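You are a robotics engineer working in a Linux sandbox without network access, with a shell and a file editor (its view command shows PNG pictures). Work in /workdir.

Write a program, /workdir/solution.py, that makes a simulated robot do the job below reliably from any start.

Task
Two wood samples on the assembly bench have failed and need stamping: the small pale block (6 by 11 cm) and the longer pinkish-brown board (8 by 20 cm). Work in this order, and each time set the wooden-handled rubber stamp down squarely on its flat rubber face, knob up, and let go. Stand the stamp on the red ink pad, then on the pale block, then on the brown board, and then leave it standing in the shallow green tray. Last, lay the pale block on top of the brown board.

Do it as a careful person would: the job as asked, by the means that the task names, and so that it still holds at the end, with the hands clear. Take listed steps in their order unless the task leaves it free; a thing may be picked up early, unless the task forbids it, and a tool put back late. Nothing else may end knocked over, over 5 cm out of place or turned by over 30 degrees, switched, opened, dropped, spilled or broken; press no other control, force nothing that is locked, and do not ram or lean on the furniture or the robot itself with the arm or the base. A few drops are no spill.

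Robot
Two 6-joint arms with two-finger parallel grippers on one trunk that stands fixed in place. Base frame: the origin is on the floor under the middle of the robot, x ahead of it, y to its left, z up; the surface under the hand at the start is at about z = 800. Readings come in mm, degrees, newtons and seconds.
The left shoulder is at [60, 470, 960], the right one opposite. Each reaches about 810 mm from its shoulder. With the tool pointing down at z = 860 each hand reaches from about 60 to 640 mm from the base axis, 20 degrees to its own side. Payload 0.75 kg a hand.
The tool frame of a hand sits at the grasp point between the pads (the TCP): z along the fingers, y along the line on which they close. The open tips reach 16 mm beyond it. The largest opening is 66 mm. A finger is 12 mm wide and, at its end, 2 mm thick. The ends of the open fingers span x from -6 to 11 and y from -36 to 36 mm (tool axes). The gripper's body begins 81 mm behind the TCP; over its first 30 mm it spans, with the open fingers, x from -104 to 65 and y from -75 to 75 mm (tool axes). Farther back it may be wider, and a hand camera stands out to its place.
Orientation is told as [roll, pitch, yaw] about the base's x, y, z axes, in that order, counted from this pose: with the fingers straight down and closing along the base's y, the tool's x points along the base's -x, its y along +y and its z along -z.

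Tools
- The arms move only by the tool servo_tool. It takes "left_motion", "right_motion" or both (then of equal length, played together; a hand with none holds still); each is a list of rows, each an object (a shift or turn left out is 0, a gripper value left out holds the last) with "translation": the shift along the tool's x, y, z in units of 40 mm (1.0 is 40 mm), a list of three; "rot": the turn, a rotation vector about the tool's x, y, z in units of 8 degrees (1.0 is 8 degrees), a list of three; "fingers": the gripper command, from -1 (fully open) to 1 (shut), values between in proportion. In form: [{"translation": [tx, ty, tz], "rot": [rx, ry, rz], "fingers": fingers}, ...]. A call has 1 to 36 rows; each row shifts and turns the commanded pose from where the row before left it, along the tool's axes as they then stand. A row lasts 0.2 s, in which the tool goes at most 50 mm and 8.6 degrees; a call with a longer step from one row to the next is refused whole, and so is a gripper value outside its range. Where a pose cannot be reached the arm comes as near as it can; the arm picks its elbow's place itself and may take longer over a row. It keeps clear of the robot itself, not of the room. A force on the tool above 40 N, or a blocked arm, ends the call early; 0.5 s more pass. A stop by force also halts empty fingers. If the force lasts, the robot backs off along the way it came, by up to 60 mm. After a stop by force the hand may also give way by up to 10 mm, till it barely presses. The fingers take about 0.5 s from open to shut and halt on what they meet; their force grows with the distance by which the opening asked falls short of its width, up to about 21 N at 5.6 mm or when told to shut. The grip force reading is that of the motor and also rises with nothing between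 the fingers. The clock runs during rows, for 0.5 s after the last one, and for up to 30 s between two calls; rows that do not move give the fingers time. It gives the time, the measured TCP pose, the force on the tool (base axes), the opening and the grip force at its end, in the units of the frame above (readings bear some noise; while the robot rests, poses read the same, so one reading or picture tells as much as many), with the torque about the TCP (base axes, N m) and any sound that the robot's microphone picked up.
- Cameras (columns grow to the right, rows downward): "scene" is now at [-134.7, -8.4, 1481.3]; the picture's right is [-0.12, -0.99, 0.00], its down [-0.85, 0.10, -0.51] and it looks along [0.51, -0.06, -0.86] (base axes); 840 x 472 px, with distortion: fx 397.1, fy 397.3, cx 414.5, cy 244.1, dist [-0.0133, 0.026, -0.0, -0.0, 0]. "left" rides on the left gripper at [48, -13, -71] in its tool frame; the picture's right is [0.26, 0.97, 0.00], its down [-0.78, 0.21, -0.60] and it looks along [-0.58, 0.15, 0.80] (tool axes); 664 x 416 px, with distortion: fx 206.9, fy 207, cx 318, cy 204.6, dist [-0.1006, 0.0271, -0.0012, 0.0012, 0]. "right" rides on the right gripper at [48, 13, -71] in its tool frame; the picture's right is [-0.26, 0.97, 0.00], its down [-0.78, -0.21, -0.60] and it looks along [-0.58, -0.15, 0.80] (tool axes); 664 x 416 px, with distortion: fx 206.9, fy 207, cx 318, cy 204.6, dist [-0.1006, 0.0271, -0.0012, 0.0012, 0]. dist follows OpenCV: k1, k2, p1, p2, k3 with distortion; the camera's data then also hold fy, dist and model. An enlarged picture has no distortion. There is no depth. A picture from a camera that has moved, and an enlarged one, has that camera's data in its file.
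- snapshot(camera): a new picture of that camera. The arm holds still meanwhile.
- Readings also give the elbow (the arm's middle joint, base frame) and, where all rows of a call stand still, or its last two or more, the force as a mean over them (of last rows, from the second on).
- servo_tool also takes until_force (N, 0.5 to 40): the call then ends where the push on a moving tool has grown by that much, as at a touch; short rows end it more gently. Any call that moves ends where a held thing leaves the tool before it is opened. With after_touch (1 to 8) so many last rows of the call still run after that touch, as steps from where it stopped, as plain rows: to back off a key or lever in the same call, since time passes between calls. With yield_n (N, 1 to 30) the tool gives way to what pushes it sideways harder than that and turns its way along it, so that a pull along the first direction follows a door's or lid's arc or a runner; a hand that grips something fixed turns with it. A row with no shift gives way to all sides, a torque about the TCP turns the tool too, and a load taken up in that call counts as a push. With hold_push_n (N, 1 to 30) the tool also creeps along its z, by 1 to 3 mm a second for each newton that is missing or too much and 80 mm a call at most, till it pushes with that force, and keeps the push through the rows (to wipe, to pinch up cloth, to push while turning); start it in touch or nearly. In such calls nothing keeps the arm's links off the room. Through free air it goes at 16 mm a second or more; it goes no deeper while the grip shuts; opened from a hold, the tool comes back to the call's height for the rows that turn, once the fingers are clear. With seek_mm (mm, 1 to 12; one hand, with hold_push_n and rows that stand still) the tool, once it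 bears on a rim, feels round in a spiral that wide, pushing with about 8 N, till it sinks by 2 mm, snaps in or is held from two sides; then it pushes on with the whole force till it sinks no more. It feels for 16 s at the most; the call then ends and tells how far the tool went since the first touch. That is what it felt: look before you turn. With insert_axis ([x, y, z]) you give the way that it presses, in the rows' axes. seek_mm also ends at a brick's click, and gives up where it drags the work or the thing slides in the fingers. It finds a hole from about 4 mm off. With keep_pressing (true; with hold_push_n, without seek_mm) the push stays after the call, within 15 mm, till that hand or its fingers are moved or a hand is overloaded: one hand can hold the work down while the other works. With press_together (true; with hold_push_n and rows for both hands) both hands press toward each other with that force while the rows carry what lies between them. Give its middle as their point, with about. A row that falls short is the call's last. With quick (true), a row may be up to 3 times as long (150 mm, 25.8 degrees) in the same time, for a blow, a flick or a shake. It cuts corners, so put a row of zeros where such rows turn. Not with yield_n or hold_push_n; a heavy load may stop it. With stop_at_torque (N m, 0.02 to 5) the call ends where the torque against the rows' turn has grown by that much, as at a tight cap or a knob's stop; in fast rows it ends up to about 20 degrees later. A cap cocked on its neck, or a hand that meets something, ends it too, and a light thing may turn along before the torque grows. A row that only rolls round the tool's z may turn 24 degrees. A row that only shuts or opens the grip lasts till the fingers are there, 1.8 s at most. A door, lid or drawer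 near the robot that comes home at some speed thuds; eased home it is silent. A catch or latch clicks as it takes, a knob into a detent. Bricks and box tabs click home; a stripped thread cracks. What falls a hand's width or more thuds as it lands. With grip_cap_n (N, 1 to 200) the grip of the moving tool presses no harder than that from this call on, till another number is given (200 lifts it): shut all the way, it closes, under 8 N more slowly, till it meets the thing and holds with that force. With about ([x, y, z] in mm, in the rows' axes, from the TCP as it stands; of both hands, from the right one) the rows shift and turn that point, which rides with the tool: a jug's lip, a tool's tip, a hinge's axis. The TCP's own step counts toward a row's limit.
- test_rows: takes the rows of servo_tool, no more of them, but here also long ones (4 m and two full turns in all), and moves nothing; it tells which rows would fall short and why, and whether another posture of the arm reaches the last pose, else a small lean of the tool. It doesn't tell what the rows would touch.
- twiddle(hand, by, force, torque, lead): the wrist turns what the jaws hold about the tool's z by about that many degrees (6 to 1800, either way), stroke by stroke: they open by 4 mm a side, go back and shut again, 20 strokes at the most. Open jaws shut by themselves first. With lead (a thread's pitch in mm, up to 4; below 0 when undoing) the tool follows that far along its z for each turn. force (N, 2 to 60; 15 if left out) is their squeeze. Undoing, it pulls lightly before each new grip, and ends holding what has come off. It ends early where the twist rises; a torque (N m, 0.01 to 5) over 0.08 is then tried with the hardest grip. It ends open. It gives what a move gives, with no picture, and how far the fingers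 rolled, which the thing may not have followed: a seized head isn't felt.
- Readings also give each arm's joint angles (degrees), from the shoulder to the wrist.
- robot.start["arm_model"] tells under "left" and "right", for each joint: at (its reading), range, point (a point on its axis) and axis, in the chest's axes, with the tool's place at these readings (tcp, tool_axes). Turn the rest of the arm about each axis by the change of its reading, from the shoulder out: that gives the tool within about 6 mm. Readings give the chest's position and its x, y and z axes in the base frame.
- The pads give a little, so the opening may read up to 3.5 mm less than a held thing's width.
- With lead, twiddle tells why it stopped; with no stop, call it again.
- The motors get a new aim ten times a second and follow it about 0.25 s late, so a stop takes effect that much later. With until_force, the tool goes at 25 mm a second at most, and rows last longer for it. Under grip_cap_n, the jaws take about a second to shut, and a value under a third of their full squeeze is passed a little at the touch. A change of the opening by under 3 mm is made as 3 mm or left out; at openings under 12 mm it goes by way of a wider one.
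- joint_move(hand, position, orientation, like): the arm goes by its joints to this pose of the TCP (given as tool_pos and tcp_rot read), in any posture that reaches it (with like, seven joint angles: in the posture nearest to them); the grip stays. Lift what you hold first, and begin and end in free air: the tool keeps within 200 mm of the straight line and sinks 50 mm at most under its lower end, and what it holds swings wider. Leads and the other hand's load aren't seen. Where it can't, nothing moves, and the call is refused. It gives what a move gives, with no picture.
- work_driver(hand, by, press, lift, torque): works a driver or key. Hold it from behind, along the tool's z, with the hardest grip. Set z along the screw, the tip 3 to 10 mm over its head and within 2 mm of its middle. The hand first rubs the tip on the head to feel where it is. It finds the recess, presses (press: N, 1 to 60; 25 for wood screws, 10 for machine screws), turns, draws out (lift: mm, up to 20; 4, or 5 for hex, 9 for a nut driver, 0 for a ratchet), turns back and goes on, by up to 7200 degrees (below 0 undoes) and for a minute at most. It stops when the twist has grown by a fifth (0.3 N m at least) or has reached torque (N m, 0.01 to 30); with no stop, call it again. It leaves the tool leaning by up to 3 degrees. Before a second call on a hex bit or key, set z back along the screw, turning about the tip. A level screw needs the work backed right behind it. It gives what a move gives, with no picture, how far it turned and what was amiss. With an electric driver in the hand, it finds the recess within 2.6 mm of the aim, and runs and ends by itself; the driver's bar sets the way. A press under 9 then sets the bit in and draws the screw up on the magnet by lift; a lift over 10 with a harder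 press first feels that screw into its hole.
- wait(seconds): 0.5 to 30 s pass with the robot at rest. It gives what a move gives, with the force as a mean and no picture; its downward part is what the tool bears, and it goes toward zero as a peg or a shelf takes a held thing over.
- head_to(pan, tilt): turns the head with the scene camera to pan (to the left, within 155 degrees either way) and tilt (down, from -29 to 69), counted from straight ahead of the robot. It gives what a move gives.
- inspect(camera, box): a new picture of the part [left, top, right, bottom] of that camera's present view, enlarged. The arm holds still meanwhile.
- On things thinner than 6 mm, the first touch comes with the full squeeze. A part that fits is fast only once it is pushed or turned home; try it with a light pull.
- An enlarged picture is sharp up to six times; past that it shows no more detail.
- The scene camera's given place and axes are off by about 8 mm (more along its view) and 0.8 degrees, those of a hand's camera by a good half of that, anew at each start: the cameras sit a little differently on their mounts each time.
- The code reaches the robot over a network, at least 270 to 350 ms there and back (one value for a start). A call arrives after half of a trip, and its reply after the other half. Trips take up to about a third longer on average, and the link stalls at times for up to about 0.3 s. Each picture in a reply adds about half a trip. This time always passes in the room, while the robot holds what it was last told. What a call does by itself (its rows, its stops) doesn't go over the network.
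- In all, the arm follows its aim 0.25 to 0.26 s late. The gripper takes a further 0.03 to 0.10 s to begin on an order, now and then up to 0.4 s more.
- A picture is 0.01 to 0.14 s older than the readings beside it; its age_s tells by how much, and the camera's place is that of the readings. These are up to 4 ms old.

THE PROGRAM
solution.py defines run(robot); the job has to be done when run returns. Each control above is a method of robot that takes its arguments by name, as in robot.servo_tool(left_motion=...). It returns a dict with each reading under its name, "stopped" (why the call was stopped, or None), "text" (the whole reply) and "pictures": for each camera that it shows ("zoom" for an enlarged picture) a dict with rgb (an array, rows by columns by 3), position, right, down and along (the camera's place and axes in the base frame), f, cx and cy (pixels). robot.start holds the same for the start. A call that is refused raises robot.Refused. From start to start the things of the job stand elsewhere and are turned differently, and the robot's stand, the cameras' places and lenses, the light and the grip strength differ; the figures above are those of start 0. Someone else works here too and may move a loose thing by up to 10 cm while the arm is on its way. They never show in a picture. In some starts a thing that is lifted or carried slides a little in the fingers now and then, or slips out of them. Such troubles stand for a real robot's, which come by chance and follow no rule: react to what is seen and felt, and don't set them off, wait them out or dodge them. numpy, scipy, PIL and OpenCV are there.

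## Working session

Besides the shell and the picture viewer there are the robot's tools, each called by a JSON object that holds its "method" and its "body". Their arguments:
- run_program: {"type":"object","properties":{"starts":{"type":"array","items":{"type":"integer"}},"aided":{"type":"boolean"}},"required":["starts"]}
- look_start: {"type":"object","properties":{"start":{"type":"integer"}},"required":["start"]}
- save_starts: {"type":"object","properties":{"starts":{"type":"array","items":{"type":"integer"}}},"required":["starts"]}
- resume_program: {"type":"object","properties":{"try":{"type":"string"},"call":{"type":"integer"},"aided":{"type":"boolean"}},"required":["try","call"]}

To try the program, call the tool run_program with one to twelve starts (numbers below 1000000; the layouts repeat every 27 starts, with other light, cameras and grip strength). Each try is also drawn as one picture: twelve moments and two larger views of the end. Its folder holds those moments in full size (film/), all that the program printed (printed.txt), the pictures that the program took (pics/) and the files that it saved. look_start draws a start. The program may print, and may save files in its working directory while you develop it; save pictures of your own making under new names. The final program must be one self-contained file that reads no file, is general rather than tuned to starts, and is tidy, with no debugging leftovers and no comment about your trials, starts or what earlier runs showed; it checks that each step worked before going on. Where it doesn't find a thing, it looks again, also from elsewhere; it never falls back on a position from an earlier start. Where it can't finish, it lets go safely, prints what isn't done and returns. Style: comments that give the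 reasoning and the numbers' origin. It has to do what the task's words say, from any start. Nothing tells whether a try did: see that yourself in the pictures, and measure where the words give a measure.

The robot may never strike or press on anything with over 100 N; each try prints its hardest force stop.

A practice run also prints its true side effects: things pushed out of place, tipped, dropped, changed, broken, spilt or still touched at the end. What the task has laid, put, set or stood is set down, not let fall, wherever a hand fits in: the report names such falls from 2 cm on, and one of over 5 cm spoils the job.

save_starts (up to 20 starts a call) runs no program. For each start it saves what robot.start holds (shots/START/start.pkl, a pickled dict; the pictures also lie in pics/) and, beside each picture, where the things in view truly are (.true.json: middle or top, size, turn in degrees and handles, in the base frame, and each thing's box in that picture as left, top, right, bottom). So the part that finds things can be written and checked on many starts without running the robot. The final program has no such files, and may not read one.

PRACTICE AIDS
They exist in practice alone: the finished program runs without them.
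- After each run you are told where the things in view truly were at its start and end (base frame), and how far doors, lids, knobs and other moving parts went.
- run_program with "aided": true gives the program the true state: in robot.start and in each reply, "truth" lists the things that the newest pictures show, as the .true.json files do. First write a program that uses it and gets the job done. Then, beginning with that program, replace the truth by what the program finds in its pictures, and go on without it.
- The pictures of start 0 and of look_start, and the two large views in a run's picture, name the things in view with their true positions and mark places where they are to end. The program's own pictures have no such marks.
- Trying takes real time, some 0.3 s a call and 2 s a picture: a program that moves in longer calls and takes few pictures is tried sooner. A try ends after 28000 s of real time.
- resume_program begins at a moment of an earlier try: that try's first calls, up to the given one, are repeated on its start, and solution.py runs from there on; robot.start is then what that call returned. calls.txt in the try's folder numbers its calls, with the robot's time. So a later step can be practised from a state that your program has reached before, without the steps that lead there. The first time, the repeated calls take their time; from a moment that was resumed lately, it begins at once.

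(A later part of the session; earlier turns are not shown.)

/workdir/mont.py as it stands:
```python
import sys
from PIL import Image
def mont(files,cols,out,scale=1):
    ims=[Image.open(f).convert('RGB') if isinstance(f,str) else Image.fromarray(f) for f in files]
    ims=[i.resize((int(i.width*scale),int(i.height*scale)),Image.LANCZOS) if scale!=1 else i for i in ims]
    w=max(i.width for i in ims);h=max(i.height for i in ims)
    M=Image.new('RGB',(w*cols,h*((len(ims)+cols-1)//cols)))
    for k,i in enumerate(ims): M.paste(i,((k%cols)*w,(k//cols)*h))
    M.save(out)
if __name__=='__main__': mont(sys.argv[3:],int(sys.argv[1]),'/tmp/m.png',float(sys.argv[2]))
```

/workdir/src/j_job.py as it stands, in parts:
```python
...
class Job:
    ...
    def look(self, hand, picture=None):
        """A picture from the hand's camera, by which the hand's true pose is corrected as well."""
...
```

```bash
cd /workdir && python3 mont.py 3 0.6 runs/011_start100/d{04,06,11,12,13,19}.jpg; grep -v -E "^ *[0-9.]* +(move|lower)" runs/011_start100/log.txt | cut -c1-150 | tail -n +150 | grep -v -E "look|dump|FORCE" | head -150
```

```text
  grasp miss [-0.7 -0.7  1.4]
  width 28.8
  held stamp [ 1.   0.1  0.7  0.1 -0.7  0.6] 0.83 0.76 28.8
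  sight brown board [ 0.2  0.1 -0.3  0.4 -0.1  0.1] 0.94 0.48 tint [10.4 10.2]
  held stamp [-0.1 -0.1  0.1 -0.5 -0.3  0.5] 0.83 0.77 28.8
  sight brown board [-0.2  0.  -0.2  0.3 -0.1  0. ] 0.92 0.44 tint [7.9 5.3]
  place miss [ -2.4  -1.4 -11.5   0.5   1.   -0.6]
  sight stamp [ 1.2 -0.6 -0.7 -0.  -0.1 -0.4] 0.86 1.00 tint [27.4 48.9]
  sight brown board [-0.   0.2 -0.1 -0.  -0.1 -0.2] 0.92 0.62 tint [10.3  9.3]
  room 21.993888412587587
plan stamp green tray right 0.2 (398.8 -86.6 893.0 yaw -134.7 tilt 155.0) (546.1 -221.5 867.9 yaw -137.0 tilt 155.0)
  sight stamp [-1.2  2.2  0.2 -0.2  0.1  0.4] 0.90 1.00 tint [21.9 44.7]
  sight stamp [ 0.2 -0.1  0.4 -0.1  0.2 -0.1] 0.88 1.00 tint [22.9 48.2]
  grasp miss [-0.4  0.3 -1.7]
  width 27.5
  held stamp [ 0.9  0.9  0.9  0.6 -0.9 -0.8] 0.99 0.71 27.5
  sight green tray [-0.6 -0.1  0.5  0.1  0.  -0.4] 0.90 0.43 tint [ 0.  12.3]
  held stamp [-0.2 -0.3  0.2  0.   0.1  0.1] 0.85 0.72 27.5
  sight green tray [-0.8 -2.1  0.  -0.   0.1 -2.8] 0.54 0.33 tint [-32.5   5.8]
  searched green tray [-50.4   9.9   0.2  -0.    0.2  -2.8] 0.79 0.31
  held stamp [ 0.2  0.3 -0.1  0.  -0.1  0.1] 1.00 0.71 27.5
  sight green tray [-3.3 -7.   0.4  0.1 -0.   2.1] 0.69 0.44 tint [0. 6.]
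  searched green tray [  49.3   -9.7    0.8   -0.     0.1 -177.2] 0.85 0.51
  held stamp [ 0.1  0.  -0.   0.1 -0.1 -0.1] 0.98 0.71 27.5
  sight green tray [ 1.9 -0.3  1.1  0.1  0.2 -0.2] 0.88 0.43 tint [ 0.  11.3]
  held stamp [-0.3 -0.3  0.2 -0.1  0.1  0.2] 0.86 0.72 27.5
  sight green tray [-0.1  0.5  1.5  0.2  0.4  0.3] 0.80 0.34 tint [ 0.  11.3]
  place miss [ 1.1  2.  -7.6  0.1 -0.5  0.1]
  sight stamp [ 1.7  0.1 -0.2 -0.1 -0.   1.7] 0.47 1.00 tint [15.8 41.9]
  searched stamp [ 35.6 -54.5  11.3  92.5   0.2  -2.1] 0.51 1.00
TROUBLE the stamp isn't to be seen where it was
survey green tray (545.7 -212.1 800.0 yaw 177.9 tilt 0.0) 0.56
survey ink pad (574.4 -33.0 800.0 yaw 178.9 tilt 0.0) 0.84
survey brown board (395.8 -84.8 800.0 yaw 0.6 tilt 0.0) 0.94
survey pale block (441.7 96.5 800.0 yaw 151.6 tilt 0.0) 0.98
survey stamp (549.8 -224.5 800.0 yaw 176.9 tilt 0.0) 0.86
  hunt green tray (185.4 433.5 800.0 yaw 90.7 tilt 0.0) 0.45 0.40
  hunt green tray (520.6 -220.1 802.0 yaw -2.4 tilt 0.4) 0.64 1.00
plan stamp green tray right 0.2 (551.5 -223.7 863.6 yaw -153.1 tilt 165.0) (522.3 -218.8 869.7 yaw -152.3 tilt 165.2)
  sight stamp [-3.   2.2 -2.5  0.4 -0.5  1. ] 0.97 1.00 tint [15.7 34.5]
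  sight stamp [ 4.1 -4.7 -0.5 -0.9 -0.5  0.1] 0.52 1.00 tint [18.2 42.8]
  searched stamp [ 8.  -5.2  1.6 -0.5 -0.6  1.1] 0.76 1.00
  grasp miss [-3.   1.2  0.3]
  sight stamp [-8.  -0.8  2.7  0.   0.6 -2.9] 0.53 1.00 tint [19.8 42.6]
  searched stamp [-3.3 -1.   1.8  0.3  0.9 -2.8] 0.57 1.00
TROUBLE the stamp isn't to be seen where it was
survey green tray (515.2 -249.8 800.0 yaw 87.9 tilt 0.0) 0.45
survey ink pad (574.4 -33.0 800.0 yaw -1.1 tilt 0.0) 0.84
survey brown board (395.8 -84.8 800.0 yaw -179.4 tilt 0.0) 0.96
survey pale block (441.7 96.6 800.0 yaw 151.7 tilt 0.0) 0.96
survey stamp (549.8 -224.5 800.0 yaw 176.9 tilt 0.0) 0.88
  hunt green tray (188.2 439.6 800.0 yaw 90.6 tilt 0.1) 0.49 0.39
  hunt green tray (518.6 -219.9 801.7 yaw -2.2 tilt 0.5) 0.64 1.00
plan stamp green tray right 0.2 (551.5 -223.7 863.6 yaw -153.1 tilt 165.0) (520.1 -218.5 869.3 yaw -152.1 tilt 165.1)
  sight stamp [-3.   2.5 -2.6  0.4 -0.6  1.1] 0.98 1.00 tint [17.4 35.9]
  sight stamp [ 6.7 -0.8 -2.  -0.1 -0.1  2. ] 0.53 1.00 tint [17.8 41.3]
  searched stamp [   6.9   -3.4   -4.4    0.4   -0.6 -180. ] 0.68 1.00
  grasp miss [-1.9  0.6 -2.7]
  sight stamp [-1.1  0.9 -1.6  0.6  0.1  1.3] 0.66 1.00 tint [18.3 41. ]
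  searched stamp [-0.9  1.3 -3.7  2.3  0.3  0.9] 0.97 1.00
  grasp miss [-0.4 -0.8  0.8]
  sight stamp [-3.5  2.4 -2.4  1.5 -0.1 -1. ] 0.84 1.00 tint [17.2 40. ]
  grasp miss [-0.1 -0.2  0.9]
  width 29.6
  held stamp [-0.7  1.1  0.2 -0.1  1.4 -0.1] 0.97 0.73 29.6
  sight green tray [-2.4 -4.7  0.2  0.   0.  -1.5] 0.29 0.36 tint [ 0.  12.3]
  searched green tray [  43.5  -22.2    0.9   -0.4    0.1 -177.7] 0.66 0.43
  held stamp [-0.  -0.1  0.2  0.  -0.3 -0.4] 0.98 0.72 29.6
  sight green tray [-0.1  0.2  0.4 -0.   0.   0. ] 0.51 0.39 tint [-16.    7.3]
  searched green tray [-25.3  19.6   2.   -0.   -0.1 177.5] 0.94 0.37
  held stamp [ 0.   0.2 -0.1  0.2  0.2  0.4] 0.97 0.73 29.6
  sight green tray [ 4.6 -0.7  1.   0.1 -0.1 -0.6] 0.52 0.34 tint [ 0.  15.1]
  searched green tray [  11.2    3.9   -3.     0.7   -0.4 -178.1] 0.96 0.34
  held stamp [ 0.1  0.1 -0.2  0.   0.  -0.1] 0.94 0.73 29.6
  sight green tray [ 0.2  2.9 -0.1 -0.  -0.  -3.8] 0.53 0.35 tint [-34.1  15.1]
  searched green tray [-17.2   4.6   0.7  -0.   -0.    1.7] 0.70 0.33
  held stamp [ 2.  -0.1 -0.2 -0.5 -1.3 -0.2] 0.92 0.72 29.6
  sight green tray [-3.9 -1.7  0.1  0.   0.   0.9] 0.30 0.26 tint [0. 0.]
  searched green tray [ 18.9 -11.3  -0.8  -0.3   0.1 172.7] 0.60 0.30
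  held stamp [-2.2 -0.5  0.5 -0.1  1.5  0.8] 0.94 0.72 29.6
  sight green tray [-1.9  1.4 -0.  -0.   0.1  1. ] 0.32 0.39 tint [14.3 27. ]
  searched green tray [14.2 -9.6 -0.2 -0.1  0.3 -3.4] 0.87 0.36
TROUBLE the green tray keeps moving
survey green tray (545.7 -212.2 800.0 yaw 177.9 tilt 0.0) 0.53
survey ink pad (574.4 -33.0 800.0 yaw -1.2 tilt 0.0) 0.83
survey brown board (395.8 -84.8 800.0 yaw -179.4 tilt 0.0) 0.96
survey pale block (441.7 96.5 800.0 yaw 151.7 tilt 0.0) 0.98
survey stamp (553.9 -223.6 800.0 yaw -3.3 tilt 0.0) 0.85
  hunt green tray (188.2 441.2 799.9 yaw 90.7 tilt 0.1) 0.51 0.37
  hunt green tray (513.1 -219.9 801.5 yaw 177.5 tilt 0.4) 0.70 1.00
plan stamp green tray right 0.2 (555.6 -222.7 863.6 yaw -153.3 tilt 165.0) (514.8 -218.6 869.1 yaw -152.4 tilt 165.2)
  sight stamp [-3.8  2.  -1.8  0.2 -0.4  0.9] 1.00 1.00 tint [17.  34.3]
  sight stamp [ 6.2  1.7 -4.   1.9 -0.   0.4] 0.85 1.00 tint [17.4 40.4]
  grasp miss [ 0.3 -0.2 -2.5]
  width 27.5
  held stamp [-1.2  0.4 -0.5  0.   2.   0.1] 0.98 0.69 27.5
  sight green tray [ 4.1 -5.3  0.1 -0.   0.   1.4] 0.68 0.27 tint [0.  7.5]
  searched green tray [ 45.4 -69.2  -1.2  -0.2   0.3 -88. ] 0.67 0.36
  held stamp [ 0.2 -0.4 -1.1 -0.1 -0.3 -0.1] 0.91 0.69 27.5
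  sight green tray [ 7.4  0.2  0.  -0.  -0.  -1.9] 0.51 0.19 tint [-12.   18.3]
  searched green tray [-10.8  53.8  -0.5   0.    0.3 -90. ] 0.54 0.41
  held stamp [-0.3  0.4  1.2 -0.5  0.  -0.3] 0.94 0.68 27.5
  sight green tray [-0.9  4.  -0.1 -0.   0.   0.4] 0.18 0.36 tint [16.5 27.4]
  searched green tray [-12.8  68.3   0.4  -0.2   0.1 -91.5] 0.87 0.46
  held stamp [ 0.   0.   0.1 -0.2 -0.1  0.1] 0.98 0.68 27.5
  sight green tray [-1.6 -1.6  1.3  0.1  0.1 -0.4] 0.96 0.38 tint [ 0.  11.7]
  held stamp [ 1.6  0.2 -0.3  0.  -1.1  0.2] 0.94 0.68 27.5
  sight green tray [-0.7  0.   1.1  0.1  0.3  0.2] 0.91 0.29 tint [ 4.8 16.2]
  place miss [-0.5  0.7 -7.9 -0.2  1.  -0.4]
  sight stamp [ 1.3  0.4 -2.6  0.3 -0.7  0.4] 0.97 1.00 tint [17.5 37.8]
  sight green tray [ 1.1  0.6  0.5 -0.  -0.1  0.1] 0.99 0.63 tint [ 3.1 14.6]
  room 31.61065204405518
plan pale block None left 5.4 (441.5 96.7 821.8 yaw 151.7 tilt 160.0) (429.8 39.9 821.8 yaw -150.0 tilt 160.0)
  sight pale block [0.1 0.3 0.2 0.  0.1 0.1] 0.98 1.00 tint [-0.6  2.2]
  sight pale block [-0.2  0.   0.2 -0.  -0.1  0. ] 0.92 0.86 tint [-0.5  3. ]
  grasp miss [ 0.4 -0.9 -0.6]
  width 59.2
  held pale block [-0.1 -0.6 -0.1 -0.5 -0.5 -0.1] 0.87 0.77 59.2
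  place miss [ 3.5 -0.8 -5.3 -0.5  0.   1.1]
  sight pale block [ 0.2 -1.  -0.2 -0.1 -0.1  0.1] 0.90 1.00 tint [-0.3  2.8]
plan pale block brown board right 5.3 (421.7 30.0 821.6 yaw -149.8 tilt 160.0) (383.5 -85.0 851.8 yaw -179.4 tilt 160.0)
  sight pale block [ 0.1 -0.  -0.2 -0.1  0.  -0.1] 0.96 1.00 tint [-0.9 -0.1]
  sight pale block [-0.3  0.8 -0.   0.2 -0.3  0.2] 0.88 0.98 tint [-0.8  0.5]
  grasp miss [-0.   0.5 -0.3]
  width 59.2
  held pale block [ 0.4 -0.7  0.8 -0.3  0.1  0.5] 0.85 0.84 59.2
  sight brown board [-0.2  0.5  0.  -0.   0.1  0. ] 0.74 0.37 tint [5. 3.]
  searched brown board [-0.2  0.5  0.  -0.   0.1  0. ] 0.74 0.37
  held pale block [-0.  -0.   0.  -0.2  0.  -0. ] 0.87 0.84 59.2
  place miss [-1.4 -0.3 -8.6 -0.3  0.7  0.4]
  sight pale block [ 0.4  0.2  0.4 -0.1  0.2 -0.3] 0.97 1.00 tint [-2.1 -2. ]
  sight brown board [-0.2  0.2  0.9 -0.   0.2  0.1] 0.95 0.50 tint [-2.  -1.6]
  room 8.99946083096027
survey green tray (514.9 -249.7 800.0 yaw 87.8 tilt 0.0) 0.45
survey ink pad (574.4 -33.0 800.0 yaw -1.2 tilt 0.0) 0.85
survey brown board (599.8 -413.6 800.0 yaw 90.7 tilt 0.0) 0.62
survey pale block (588.2 -344.8 830.0 yaw 90.7 tilt 0.0) 0.61
survey stamp (552.3 -224.5 800.0 yaw -2.6 tilt 0.0) 0.86
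  hunt green tray (186.2 439.8 800.0 yaw 90.6 tilt 0.0) 0.52 0.35
  hunt green tray (515.3 -219.8 802.0 yaw 177.8 tilt 0.5) 0.67 1.00
plan stamp green tray right 0.2 (553.9 -223.7 863.6 yaw -152.6 tilt 165.0) (516.7 -218.5 869.7 yaw -152.1 tilt 165.0)
  sight stamp [-3.9  2.2 -2.6  0.2 -0.6  0.9] 0.98 1.00 tint [15.2 34.7]
  sight stamp [ 0.8 -2.4  1.2  1.3  1.1  0.9] 0.90 1.00 tint [17.2 41.3]
  grasp miss [-0.9  0.4 -4.3]
  sight stamp [ 3.3  6.3 -3.2  0.5 -0.3  1. ] 0.61 1.00 tint [16.2 37.9]
  searched stamp [ 3.3  6.3 -3.2  0.5 -0.3  1. ] 0.61 1.00
  grasp miss [ 1.6  3.2 -2.4]
  sight stamp [-0.7 -2.5 -1.6 -0.2 -0.3 -1.7] 0.57 1.00 tint [18.6 38.2]
  searched stamp [-0.7 -2.5 -1.6 -0.2 -0.3 -1.7] 0.57 1.00
TROUBLE the stamp isn't to be seen where it was
```

View /tmp/m.png

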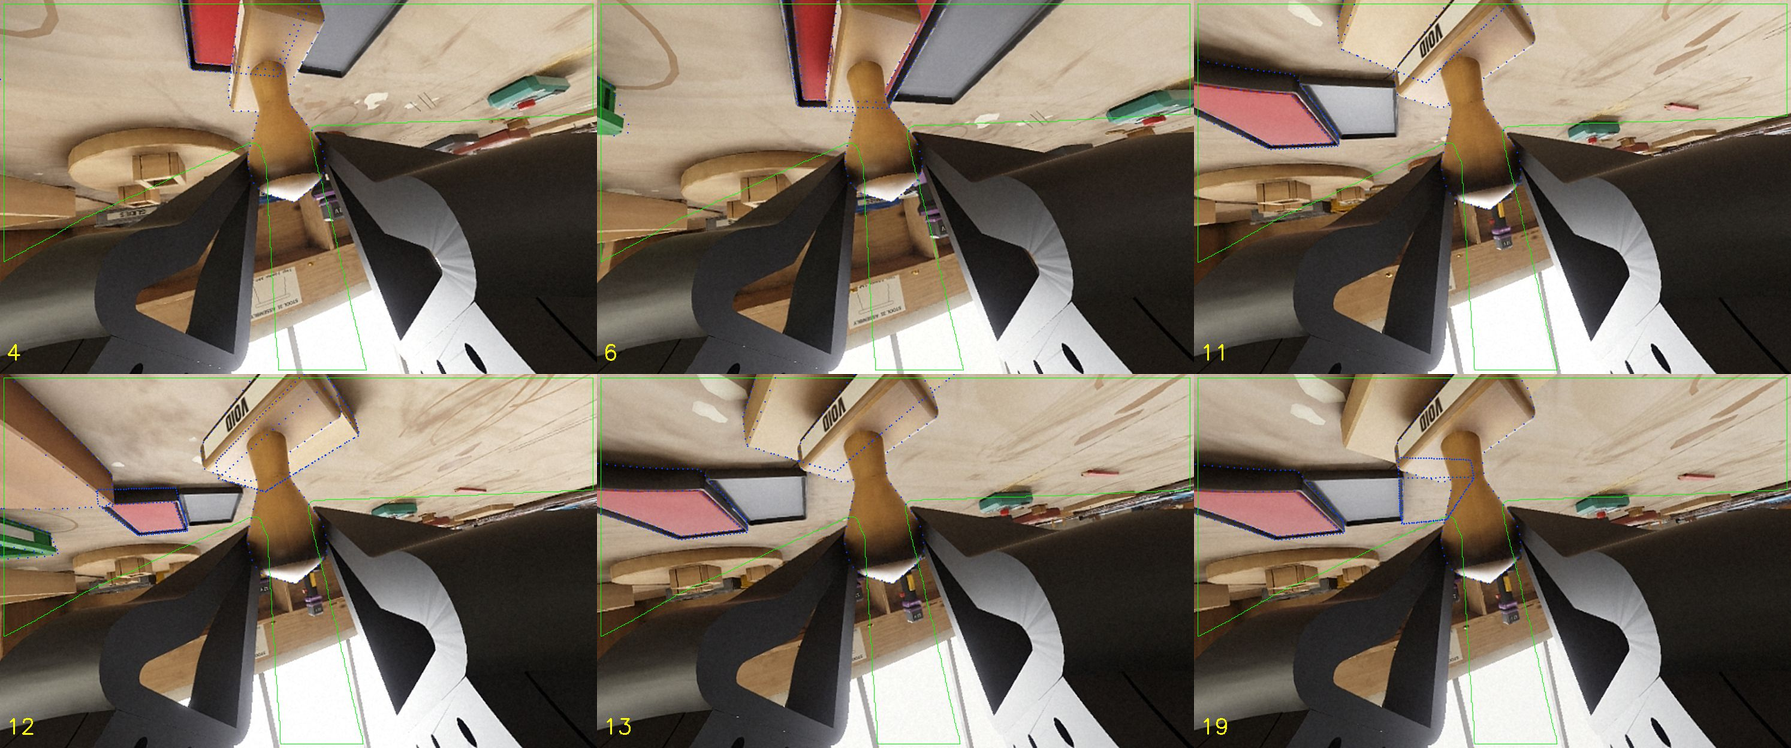

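```bash
cd /workdir && grep -n -E "dump|TROUBLE|searched" runs/011_start100/log.txt | sed -n 38,75p | cut -c1-110; ls runs/011_start100/film; python3 mont.py 3 0.6 runs/011_start100/d{38,39,42,43,45,46}.jpg
```

```text
287:  dump 35
298:  dump 36
303:  dump 37
312:  dump 38
317:  searched green tray [-50.4   9.9   0.2  -0.    0.2  -2.8] 0.79 0.31
318:  dump 39
324:  searched green tray [  49.3   -9.7    0.8   -0.     0.1 -177.2] 0.85 0.51
325:  dump 40
330:  dump 41
335:  dump 42
349:  searched stamp [ 35.6 -54.5  11.3  92.5   0.2  -2.1] 0.51 1.00
350:  dump 43
351:TROUBLE the stamp isn't to be seen where it was
373:  dump 44
378:  searched stamp [ 8.  -5.2  1.6 -0.5 -0.6  1.1] 0.76 1.00
379:  dump 45
385:  searched stamp [-3.3 -1.   1.8  0.3  0.9 -2.8] 0.57 1.00
386:  dump 46
387:TROUBLE the stamp isn't to be seen where it was
410:  dump 47
416:  searched stamp [   6.9   -3.4   -4.4    0.4   -0.6 -180. ] 0.68 1.00
417:  dump 48
423:  searched stamp [-0.9  1.3 -3.7  2.3  0.3  0.9] 0.97 1.00
424:  dump 49
431:  dump 50
439:  searched green tray [  43.5  -22.2    0.9   -0.4    0.1 -177.7] 0.66 0.43
440:  dump 51
445:  searched green tray [-25.3  19.6   2.   -0.   -0.1 177.5] 0.94 0.37
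446:  dump 52
451:  searched green tray [  11.2    3.9   -3.     0.7   -0.4 -178.1] 0.96 0.34
452:  dump 53
458:  searched green tray [-17.2   4.6   0.7  -0.   -0.    1.7] 0.70 0.33
459:  dump 54
465:  searched green tray [ 18.9 -11.3  -0.8  -0.3   0.1 172.7] 0.60 0.30
466:  dump 55
471:  searched green tray [14.2 -9.6 -0.2 -0.1  0.3 -3.4] 0.87 0.36
472:  dump 56
473:TROUBLE the green tray keeps moving
00_0s.png
01_59s.png
02_94s.png
03_133s.png
04_199s.png
05_278s.png
06_390s.png
07_541s.png
08_757s.png
09_886s.png
10_1057s.png
11_1201s.png
```

View /tmp/m.png

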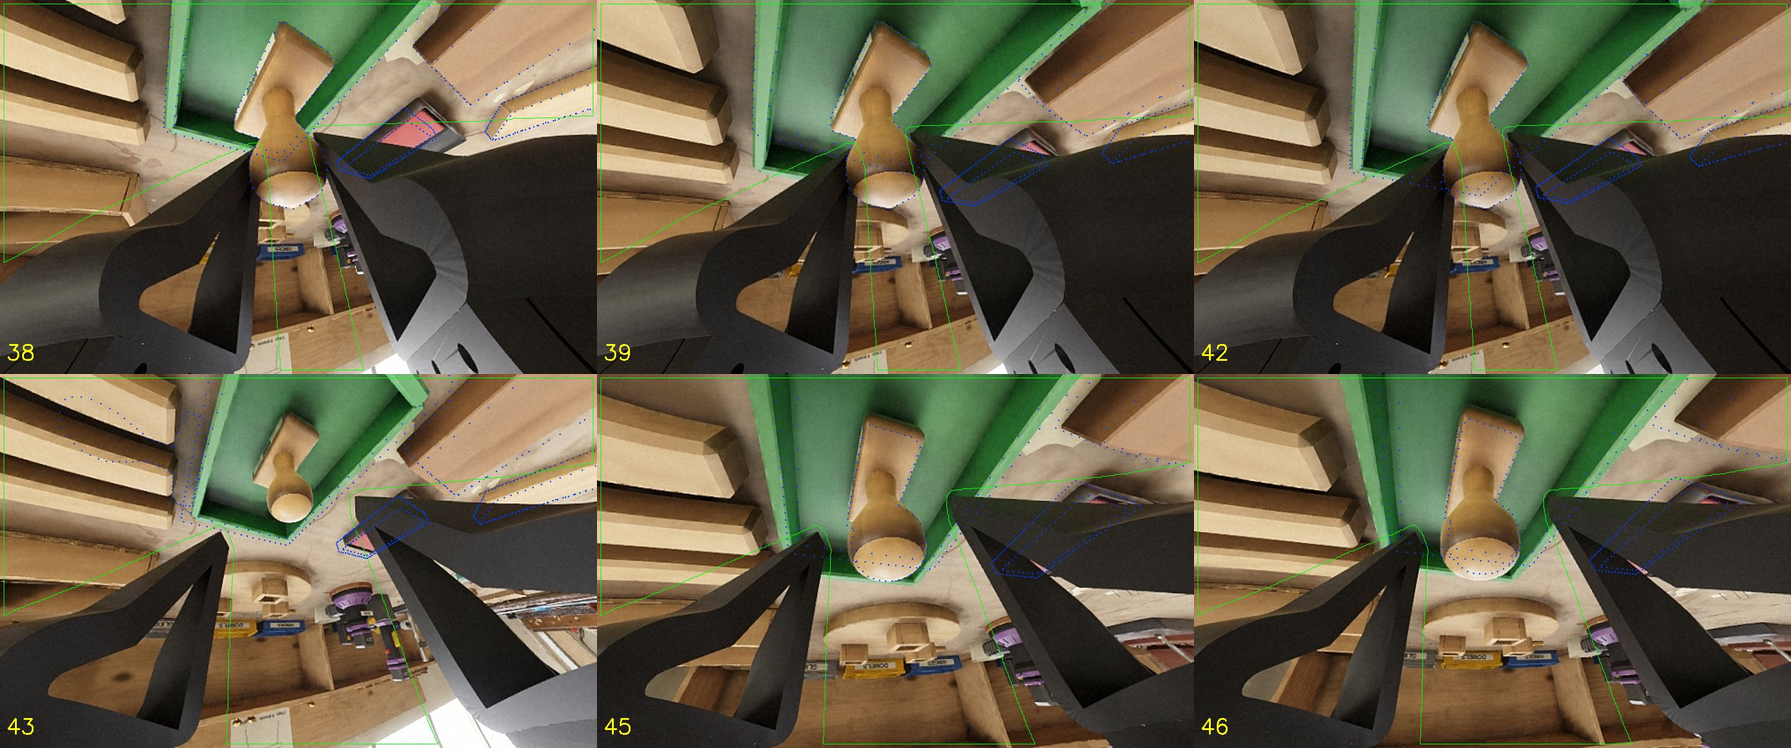

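```bash
cd /workdir && sed -n 290,387p runs/011_start100/log.txt | grep -v -E "move|lower|survey"| cut -c1-130; for s in 100 101 102 103 104 105 106 107; do echo $s $(grep -c "look.*True" runs/011_start$s/log.txt) $(grep -c "look.*False" runs/011_start$s/log.txt); done; python3 mont.py 3 0.7 runs/011_start100/film/0{1,2,3,4,5,7}*.png
```

```text
  look right True error [-5.1  7.7  3.1  1.2 -0.1  1.7] q [48.6 12.9 99.1 -2.8 42.8  6. ]
  sight stamp [-1.2  2.2  0.2 -0.2  0.1  0.4] 0.90 1.00 tint [21.9 44.7]
  dump 36
  look right True error [-4.   7.3  2.3  1.3 -0.   1.7] q [48.9 21.7 97.1 -4.7 37.3  7.9]
  sight stamp [ 0.2 -0.1  0.4 -0.1  0.2 -0.1] 0.88 1.00 tint [22.9 48.2]
  dump 37
  grasp miss [-0.4  0.3 -1.7]
  width 27.5
  look right True error [-1.8  7.2  3.   1.4 -0.8  1.6] q [ 23.8  27.   85.1   9.2  44.7 -22.7]
  held stamp [ 0.9  0.9  0.9  0.6 -0.9 -0.8] 0.99 0.71 27.5
  sight green tray [-0.6 -0.1  0.5  0.1  0.  -0.4] 0.90 0.43 tint [ 0.  12.3]
  dump 38
  look right False error [-6.8 13.6  1.3  0.6  1.  -1.5] q [ 23.9  29.6  87.5  10.   41.  -24. ]
  held stamp [-0.2 -0.3  0.2  0.   0.1  0.1] 0.85 0.72 27.5
  sight green tray [-0.8 -2.1  0.  -0.   0.1 -2.8] 0.54 0.33 tint [-32.5   5.8]
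  searched green tray [-50.4   9.9   0.2  -0.    0.2  -2.8] 0.79 0.31
  dump 39
  look right True error [-2.2  7.4  3.1  1.3 -0.7  1.5] q [ 26.9  19.7  97.1   8.4  39.3 -21.1]
  held stamp [ 0.2  0.3 -0.1  0.  -0.1  0.1] 1.00 0.71 27.5
  sight green tray [-3.3 -7.   0.4  0.1 -0.   2.1] 0.69 0.44 tint [0. 6.]
  searched green tray [  49.3   -9.7    0.8   -0.     0.1 -177.2] 0.85 0.51
  dump 40
  look right True error [-0.3  7.9  4.2  1.1 -0.1  1.7] q [ 24.   26.9  84.7   9.5  46.6 -22.6]
  held stamp [ 0.1  0.  -0.   0.1 -0.1 -0.1] 0.98 0.71 27.5
  sight green tray [ 1.9 -0.3  1.1  0.1  0.2 -0.2] 0.88 0.43 tint [ 0.  11.3]
  dump 41
  look right False error [-0.3  7.9  4.2  1.1 -0.1  1.7] q [ 23.9  29.6  87.7   9.9  40.9 -23.9]
  held stamp [-0.3 -0.3  0.2 -0.1  0.1  0.2] 0.86 0.72 27.5
  sight green tray [-0.1  0.5  1.5  0.2  0.4  0.3] 0.80 0.34 tint [ 0.  11.3]
  dump 42
  place miss [ 1.1  2.  -7.6  0.1 -0.5  0.1]
  look right True error [ 6.5 12.1 -7.8  2.6 -1.2  2.2] q [ 23.1  21.6  91.2   8.5  45.  -23. ]
  sight stamp [ 1.7  0.1 -0.2 -0.1 -0.   1.7] 0.47 1.00 tint [15.8 41.9]
  searched stamp [ 35.6 -54.5  11.3  92.5   0.2  -2.1] 0.51 1.00
  dump 43
TROUBLE the stamp isn't to be seen where it was
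  look left True error [-9.9 12.8  2.6 -2.1  3.8  2.8] q [49.9 11.3 89.7 -4.  78.1 47.7]
  hunt green tray (185.4 433.5 800.0 yaw 90.7 tilt 0.0) 0.45 0.40
  look right True error [-5.2  7.5  1.9  1.9  0.7  2.3] q [46.5  9.8 90.2 -1.3 84.1 48.8]
  hunt green tray (520.6 -220.1 802.0 yaw -2.4 tilt 0.4) 0.64 1.00
plan stamp green tray right 0.2 (551.5 -223.7 863.6 yaw -153.1 tilt 165.0) (522.3 -218.8 869.7 yaw -152.3 tilt 165.2)
  look right True error [-1.7  7.4  1.5  1.9  0.   2.3] q [26.7 28.7 77.2 -3.1 59.3  3.2]
  sight stamp [-3.   2.2 -2.5  0.4 -0.5  1. ] 0.97 1.00 tint [15.7 34.5]
  dump 44
  look right True error [3.9 1.3 7.4 2.8 3.  3.8] q [26.9 34.5 78.4 -2.6 52.5  2.2]
  sight stamp [ 4.1 -4.7 -0.5 -0.9 -0.5  0.1] 0.52 1.00 tint [18.2 42.8]
  searched stamp [ 8.  -5.2  1.6 -0.5 -0.6  1.1] 0.76 1.00
  dump 45
  grasp miss [-3.   1.2  0.3]
  look right True error [ 1.  -1.9 11.5  4.1  5.1  3. ] q [28.1 34.  79.9 -6.8 50.1  5.6]
  sight stamp [-8.  -0.8  2.7  0.   0.6 -2.9] 0.53 1.00 tint [19.8 42.6]
  searched stamp [-3.3 -1.   1.8  0.3  0.9 -2.8] 0.57 1.00
  dump 46
TROUBLE the stamp isn't to be seen where it was
100 106 6
101 98 0
102 78 0
103 170 0
104 104 0
105 68 1
106 55 0
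107 51 0
```

View /tmp/m.png

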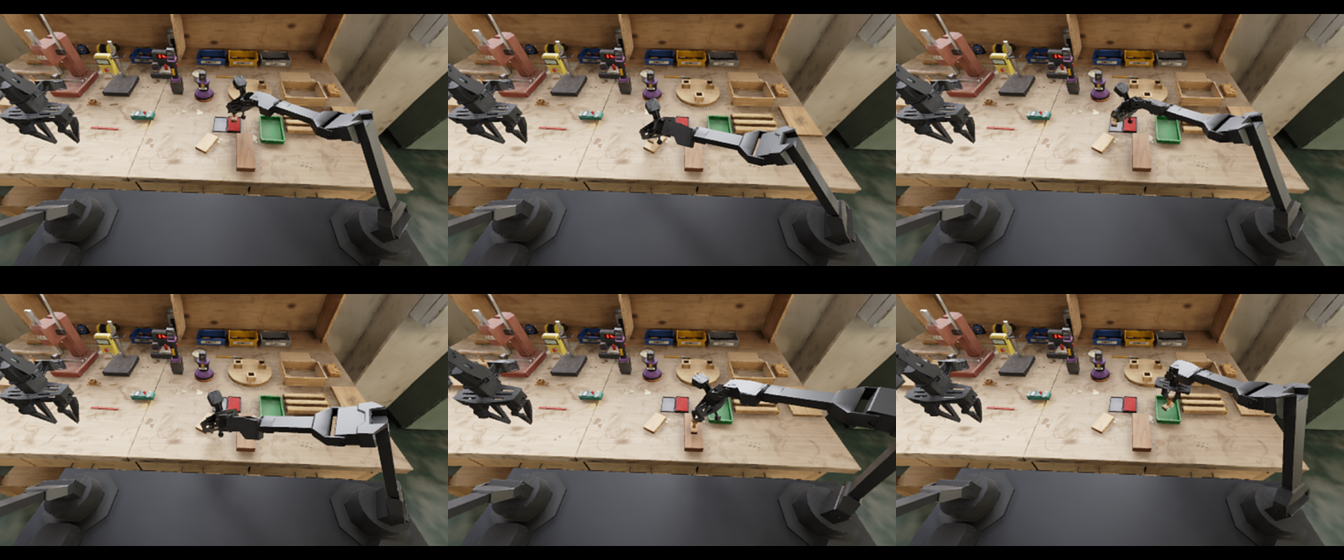

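```bash
cd /workdir && for s in 106 107; do echo == $s; awk '/plan pale block/{f=1} f' runs/011_start$s/log.txt | grep -v -E "move|look|survey (green|ink|stamp)" | cut -c1-130 | head -64; done
```

```text
== 106
plan pale block brown board left 2.9 (433.7 279.3 820.4 yaw -123.5 tilt 170.2) (360.5 -0.7 850.8 yaw -179.2 tilt 170.1)
  sight pale block [ 0.3 -0.1 -0.4 -0.  -0.  -0.3] 0.95 1.00 tint [1.1 8.9]
  dump 26
  sight pale block [-0.2  0.  -0.4  0.  -0.1  0. ] 0.95 0.88 tint [ 5. 13.]
  dump 27
  grasp miss [ 0.3 -0.1 -0.2]
   lower 9.3 behind 0.0
   lower 4.2 behind 0.0
   lower 2.2 behind 1.0
   lower -0.5 behind 0.0
  width 59.2
  held pale block [ 0.4  1.2 -2.9  0.3  0.7  0.1] 0.90 0.74 59.2
  sight brown board [ 1.1 -0.5 -0.4  0.1 -0.1 -0. ] 0.98 0.18 tint [8.2 3.2]
  dump 28
  held pale block [ 0.1  0.1 -0.1 -0.5  0.2  0.3] 0.90 0.75 59.2
  sight brown board [-0.7  1.  -0.  -0.   0.  -0.3] 1.00 0.08 tint [8.4 3.7]
  dump 29
TROUBLE the brown board can't be seen with the pale block in hand
   lower 24.6 behind 1.6
   lower 12.7 behind 0.4
   lower 6.1 behind 0.0
   lower 1.0 behind 0.0
   lower -0.3 behind 1.7
   lower -0.7 behind 4.3
survey brown board (359.1 -0.8 800.0 yaw -179.4 tilt 0.0) 0.91
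survey pale block (427.5 275.0 800.0 yaw 56.7 tilt 0.0) 0.92
plan pale block brown board left 2.9 (428.3 276.2 820.7 yaw -123.3 tilt 170.0) (360.5 -0.8 850.7 yaw -179.4 tilt 170.0)
  sight pale block [ 0.2  0.2 -0.5 -0.  -0.  -0.2] 0.98 1.00 tint [1.4 9. ]
  dump 30
  sight pale block [-0.3 -0.2 -0.4  0.1 -0.1  0. ] 0.95 0.87 tint [ 4.6 12.9]
  dump 31
  grasp miss [ 1.1  0.4 -0.2]
   lower 10.3 behind 0.0
   lower 4.0 behind 0.0
   lower 1.2 behind 0.2
   lower 0.1 behind 0.1
  width 59.2
  held pale block [ 0.9 -0.6 -7.1 -0.3  0.3  0. ] 0.92 0.75 59.2
  sight brown board [ 0.8  0.  -0.6  0.2 -0.1  0.2] 1.00 0.19 tint [9.  3.4]
  dump 32
  held pale block [ 0.1  0.3 -0.1 -0.1 -0.1  0.4] 0.91 0.75 59.2
  sight brown board [-0.6  0.9 -0.  -0.   0.  -0.1] 1.00 0.09 tint [9.9 6.1]
  dump 33
TROUBLE the brown board can't be seen with the pale block in hand
   lower 23.8 behind 0.7
   lower 12.0 behind 0.1
   lower 5.0 behind 0.0
   lower 1.3 behind 0.0
   lower -0.1 behind 1.6
   lower -0.7 behind 4.0
   lower -1.0 behind 6.7
survey brown board (359.1 -0.9 800.0 yaw -179.4 tilt 0.0) 0.9
survey pale block (422.1 270.8 800.0 yaw 56.3 tilt 0.0) 0.94
plan pale block brown board left 2.9 (422.8 272.0 820.7 yaw -123.7 tilt 170.0) (360.5 -0.9 850.7 yaw -179.4 tilt 170.0)
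  sight pale block [ 0.3  0.2 -0.5 -0.  -0.  -0.2] 0.96 1.00 tint [0.9 8.5]
  dump 34
  sight pale block [-0.3 -0.2 -0.3  0.1 -0.1 -0. ] 0.95 0.88 tint [ 4.8 12.8]
  dump 35
  grasp miss [ 0.2 -0.5 -1. ]
   lower 10.2 behind 0.2
   lower 5.1 behind 0.0
   lower 2.1 behind 0.0
   lower 0.4 behind 0.4
  width 59.2
== 107
plan pale block brown board left 5.1 (358.1 86.1 822.2 yaw 178.0 tilt 160.2) (413.2 -28.6 851.6 yaw 179.6 tilt 160.1)
  sight pale block [-0.1  0.2 -0.2 -0.   0.2  0.2] 0.97 1.00 tint [0.7 6.5]
  dump 25
  sight pale block [-0.7 -0.9 -0.1  0.  -0.   0.2] 0.00 0.89 tint [0.3 2.6]
  searched pale block [ -4.3 112.2   0.7   0.2  -0.2 104.1] 0.47 0.65
  dump 26
TROUBLE the pale block isn't to be seen where it was
survey brown board (413.2 -29.2 800.0 yaw 179.5 tilt 0.0) 0.93
survey pale block (383.5 179.7 800.0 yaw 12.5 tilt 0.0) 0.82
plan pale block brown board left 5.1 (383.2 179.7 821.8 yaw -167.5 tilt 160.0) (412.9 -29.2 851.8 yaw 179.5 tilt 160.0)
  sight pale block [ 0.2 -0.3 -0.  -0.1  0.2 -0.2] 0.95 1.00 tint [1.5 7. ]
  dump 27
  sight pale block [-0.  -0.1 -0.   0.  -0.1 -0. ] 0.91 0.91 tint [1.8 7.8]
  dump 28
  grasp miss [ 1.1 -0.3 -1.8]
   lower 9.1 behind 0.0
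   lower 3.9 behind 0.0
   lower 2.1 behind 1.2
   lower -0.7 behind 0.0
  width 59.2
  held pale block [ 1.1  1.3 -3.8 -0.2  0.8  0.2] 0.87 0.85 59.2
  sight brown board [ 0.6  0.5  0.  -0.  -0.  -0.1] 0.92 0.17 tint [10.8  5.6]
  dump 29
  held pale block [ 0.1  0.1  0.  -0.7  0.3  0.4] 0.83 0.85 59.2
  sight brown board [ 0.4  0.6  0.  -0.  -0.  -0. ] 1.00 0.10 tint [9.7 7.5]
  dump 30
TROUBLE the brown board can't be seen with the pale block in hand
   lower 24.3 behind 0.0
   lower 9.7 behind 0.0
   lower 5.5 behind 0.6
   lower 4.2 behind 1.7
   lower 2.3 behind 2.8
   lower 2.5 behind 3.2
   lower 2.0 behind 5.7
survey brown board (413.2 -29.1 800.0 yaw 179.5 tilt 0.0) 0.93
survey pale block (383.7 179.4 800.0 yaw 12.6 tilt 0.0) 0.84
plan pale block brown board left 5.1 (383.5 179.3 821.8 yaw -167.4 tilt 160.0) (412.9 -29.1 851.8 yaw 179.5 tilt 160.0)
  sight pale block [ 0.2 -0.4  0.1 -0.1  0.2 -0.3] 0.94 1.00 tint [1.2 6.7]
  dump 31
  sight pale block [ 0.   0.1  0.   0.  -0.1  0.1] 0.90 0.93 tint [1.9 7.6]
  dump 32
  grasp miss [ 0.3  0.9 -0.9]
   lower 9.3 behind 0.0
   lower 4.6 behind 0.0
   lower 0.0 behind 0.0
  width 59.2
TROUBLE the left arm stopped: stopped in row 5 (left hand): the held thing left the tool; the commanded pose is now the measured o
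survey brown board (413.2 -29.1 800.0 yaw 179.6 tilt 0.0) 0.93
survey pale block (383.6 176.8 800.0 yaw 18.1 tilt 0.0) 0.92
plan pale block brown board left 5.2 (383.4 176.7 821.8 yaw -161.9 tilt 160.0) (412.9 -29.1 851.8 yaw 179.6 tilt 160.0)
  sight pale block [ 0.2 -0.1 -0.1 -0.1  0.1 -0. ] 0.95 1.00 tint [1.5 7.2]
  dump 33
  sight pale block [-0.   0.  -0.1 -0.  -0.1  0.1] 0.89 0.97 tint [2.1 8. ]
  dump 34
  grasp miss [-2.1  0.7 -0.6]
   lower 9.4 behind 0.0
   lower 4.5 behind 0.0
   lower 1.0 behind 0.0
   lower 0.4 behind 0.4
  width 59.2
  held pale block [ 1.   0.  -3.3 -1.3  1.   0.5] 0.85 0.85 59.2
  sight brown board [-0.9  0.2  0.   0.  -0.1  0. ] 0.94 0.16 tint [12.2  4.7]
  dump 35
  held pale block [ 0.   0.1  0.   0.4 -0.1  0.1] 0.83 0.85 59.2
```

```bash
cd /workdir && for s in 101 102 103 104 105 106 107; do echo == $s; grep -E "held pale" runs/011_start$s/log.txt | cut -c19-70 | awk '{printf "%s | ", $0} NR%3==0{print ""}'; echo; grep -B7 -m2 -E "TROUBLE" runs/011_start$s/log.txt | grep -v -E "move|look" | cut -c1-140; done
```

```text
== 101
[ 1.9 -1.2  0.3  0.1 -0.5  0.2] 0.86 0.85 59.1 | [-0.1 -0.   0.1 -0.1 -0.   0. ] 0.86 0.85 59.1 | 
  hunt green tray (618.8 399.7 799.7 yaw 103.4 tilt 0.3) 0.35 1.00
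  hunt green tray (492.5 -313.1 800.5 yaw 173.4 tilt 0.4) 0.63 0.65
TROUBLE the green tray is nowhere to be seen
--
  hunt green tray (614.9 401.0 800.1 yaw 102.0 tilt 0.3) 0.32 1.00
  hunt green tray (526.5 -324.3 800.0 yaw -0.5 tilt 0.0) 0.60 0.56
TROUBLE the green tray is nowhere to be seen
== 102
[ 1.3 -1.3  0.7 -0.3  0.4  0.5] 0.90 0.72 59.1 | [ 0.1 -0.3 -0.1  0.3 -0.4 -0.3] 0.90 0.71 59.1 | [-0.   0.3  0.  -0.3  0.4  0.3] 0.90 0.72 59.1 | 
[ 0.9 -1.5 -0.1  0.1 -0.2  0.4] 0.93 0.68 59.1 | [-0.   0.1  0.1  0.1  0.2 -0. ] 0.91 0.68 59.1 | [ 1.2  1.5  0.1  0.3 -0.3  0.3] 0.93 0.67 59.1 | 
[ 0.   0.3  0.1 -0.7  0.4  0.4] 0.92 0.68 59.1 | 
  hunt green tray (0.0 0.0 0.0 yaw 0.0 tilt 0.0) 0.00 0.00
  hunt green tray (444.0 -70.3 800.2 yaw 35.6 tilt 0.2) 1.00 0.25
TROUBLE the green tray is nowhere to be seen
--
  sight pale block [ 0.9 -1.2  3.5 -0.  -0.2 -0.1] 0.71 0.85 tint [ 7.4 14.9]
  searched pale block [ 3.6  2.8 -1.6  0.5  0.4  0. ] 0.68 0.98
  dump 46
  grasp miss [ 3.2 -0.5  5.6]
   FORCE [-26.2, 3.8, 24.2]
TROUBLE the right arm stopped: stopped in row 1 (right hand): the force on the tool passed its limit at 44 N (the readings are from after th
== 103
[ 1.  -0.4  0.2  0.3  0.2  0.5] 0.88 0.75 59.3 | [-0.  -0.  -0.  -0.  -0.3 -0.1] 0.89 0.75 59.3 | [ 0.5 -0.  -0.6 -0.6  0.3 -0.3] 0.84 0.76 59.3 | 

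  hunt green tray (445.1 48.4 800.0 yaw 63.6 tilt 0.0) 0.20 0.15
  hunt green tray (422.1 -85.1 800.1 yaw 4.3 tilt 0.1) 0.64 0.20
TROUBLE the green tray is nowhere to be seen
--
  hunt green tray (453.7 28.4 800.0 yaw 25.0 tilt 0.0) 0.39 0.10
  hunt green tray (425.2 -54.1 800.1 yaw 97.5 tilt 0.2) 1.00 0.21
TROUBLE the green tray is nowhere to be seen
== 104
[-1.4 -0.2  0.5 -0.4  0.5 -0. ] 0.90 0.77 59.1 | [-0.2  0.   0.2  0.  -0.3 -0.2] 0.93 0.76 59.1 | [ 0.1  0.  -0.2 -0.   0.3  0.1] 0.88 0.77 59.1 | 

  hunt pale block (276.5 180.6 799.8 yaw 104.9 tilt 0.0) 0.75 0.63
  hunt pale block (766.2 -144.9 801.1 yaw -0.3 tilt 1.2) 0.61 1.00
TROUBLE no hand can bring the pale block to the brown board
--
  hunt brown board (747.6 364.8 799.6 yaw 0.0 tilt 0.2) 0.42 1.00
  hunt brown board (728.2 -442.0 800.2 yaw 89.9 tilt 0.1) 0.63 1.00
TROUBLE no hand can bring the pale block to the brown board
== 105
[ 0.2  0.3 -0.3  0.2 -0.4  0. ] 0.89 0.79 59.2 | [ 0.6 -0.2 -1.9 -2.5 -0.8 -0.4] 0.83 0.84 59.2 | [-0.3 -0.   0.1  0.2  0.3  0.5] 0.86 0.84 59.2 | 

plan pale block brown board right 6.5 (603.2 -395.4 850.7 yaw -89.3 tilt 170.1) (605.3 -408.7 850.7 yaw -89.1 tilt 170.0)
   FORCE [32.6, 2.3, 1.6]
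  sight pale block [ 0.  -6.1 -0.7 -0.2  0.1 -0.1] 0.59 1.00 tint [10.5 16.8]
  searched pale block [ 0.  -7.8 -0.6 -0.2  0.  -0.1] 0.60 1.00
  dump 48
TROUBLE the pale block isn't to be seen where it was
--
  hunt pale block (305.7 373.1 799.9 yaw 0.6 tilt 0.1) 0.55 1.00
  hunt pale block (654.6 -357.3 800.1 yaw 90.4 tilt 0.1) 0.71 0.80
TROUBLE no hand can bring the pale block to the brown board
== 106
[ 0.4  1.2 -2.9  0.3  0.7  0.1] 0.90 0.74 59.2 | [ 0.1  0.1 -0.1 -0.5  0.2  0.3] 0.90 0.75 59.2 | [ 0.9 -0.6 -7.1 -0.3  0.3  0. ] 0.92 0.75 59.2 | 
[ 0.1  0.3 -0.1 -0.1 -0.1  0.4] 0.91 0.75 59.2 | [ 0.6  0.1 -0.4 -0.   0.8  0.2] 0.90 0.75 59.2 | [ 0.   0.1 -0.1 -0.3  0.   0.1] 0.90 0.75 59.2 | 
[ 0.1 -0.7  0.3 -0.4  0.3 -0. ] 0.90 0.71 59.2 | [ 0.   0.2 -0.1 -0.3  0.1  0.3] 0.91 0.72 59.2 | [ 0.5 -1.   0.1 -0.2  0.4 -0.1] 0.89 0.72 59.2 | 
[ 0.   0.2 -0.1 -0.3  0.1  0.4] 0.90 0.72 59.2 | [ 0.2 -0.3  0.3 -0.4  0.3 -0.1] 0.89 0.74 59.2 | [ 0.   0.1 -0.1 -0.1  0.1  0.2] 0.91 0.74 59.2 | 
[ 0.  -0.9  0.1 -0.3  0.4  0. ] 0.91 0.73 59.2 | [ 0.2  0.1 -0.1 -1.   0.6  0.5] 0.93 0.74 59.2 | 
  sight brown board [ 1.1 -0.5 -0.4  0.1 -0.1 -0. ] 0.98 0.18 tint [8.2 3.2]
  dump 28
  held pale block [ 0.1  0.1 -0.1 -0.5  0.2  0.3] 0.90 0.75 59.2
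  sight brown board [-0.7  1.  -0.  -0.   0.  -0.3] 1.00 0.08 tint [8.4 3.7]
  dump 29
TROUBLE the brown board can't be seen with the pale block in hand
--
  sight brown board [ 0.8  0.  -0.6  0.2 -0.1  0.2] 1.00 0.19 tint [9.  3.4]
  dump 32
  held pale block [ 0.1  0.3 -0.1 -0.1 -0.1  0.4] 0.91 0.75 59.2
  sight brown board [-0.6  0.9 -0.  -0.   0.  -0.1] 1.00 0.09 tint [9.9 6.1]
  dump 33
TROUBLE the brown board can't be seen with the pale block in hand
== 107
[ 1.1  1.3 -3.8 -0.2  0.8  0.2] 0.87 0.85 59.2 | [ 0.1  0.1  0.  -0.7  0.3  0.4] 0.83 0.85 59.2 | [ 1.   0.  -3.3 -1.3  1.   0.5] 0.85 0.85 59.2 | 
[ 0.   0.1  0.   0.4 -0.1  0.1] 0.83 0.85 59.2 | [1.  0.7 0.2 0.1 0.1 0.2] 0.87 0.83 59.2 | [ 0.   0.1  0.  -0.8  0.5  0.4] 0.84 0.83 59.2 | 
[0.9 1.7 1.9 0.8 1.1 0.2] 0.90 0.82 59.2 | [ 0.4  0.7 -0.6 -0.7 -0.4  0.1] 0.78 0.82 59.2 | [ 0.7  0.9  0.4 -0.  -0.1  0.1] 0.86 0.83 59.2 | 
[-0.1 -0.1  0.   0.1  0.  -0.1] 0.82 0.83 59.2 | [ 0.5  0.2  0.3 -0.1 -0.   0.2] 0.87 0.83 59.2 | [-0.1 -0.1  0.   0.1  0.1 -0.1] 0.80 0.84 59.2 | 

  sight pale block [-0.1  0.2 -0.2 -0.   0.2  0.2] 0.97 1.00 tint [0.7 6.5]
  dump 25
  sight pale block [-0.7 -0.9 -0.1  0.  -0.   0.2] 0.00 0.89 tint [0.3 2.6]
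  searched pale block [ -4.3 112.2   0.7   0.2  -0.2 104.1] 0.47 0.65
  dump 26
TROUBLE the pale block isn't to be seen where it was
--
  sight brown board [ 0.6  0.5  0.  -0.  -0.  -0.1] 0.92 0.17 tint [10.8  5.6]
  dump 29
  held pale block [ 0.1  0.1  0.  -0.7  0.3  0.4] 0.83 0.85 59.2
  sight brown board [ 0.4  0.6  0.  -0.  -0.  -0. ] 1.00 0.10 tint [9.7 7.5]
  dump 30
TROUBLE the brown board can't be seen with the pale block in hand
```

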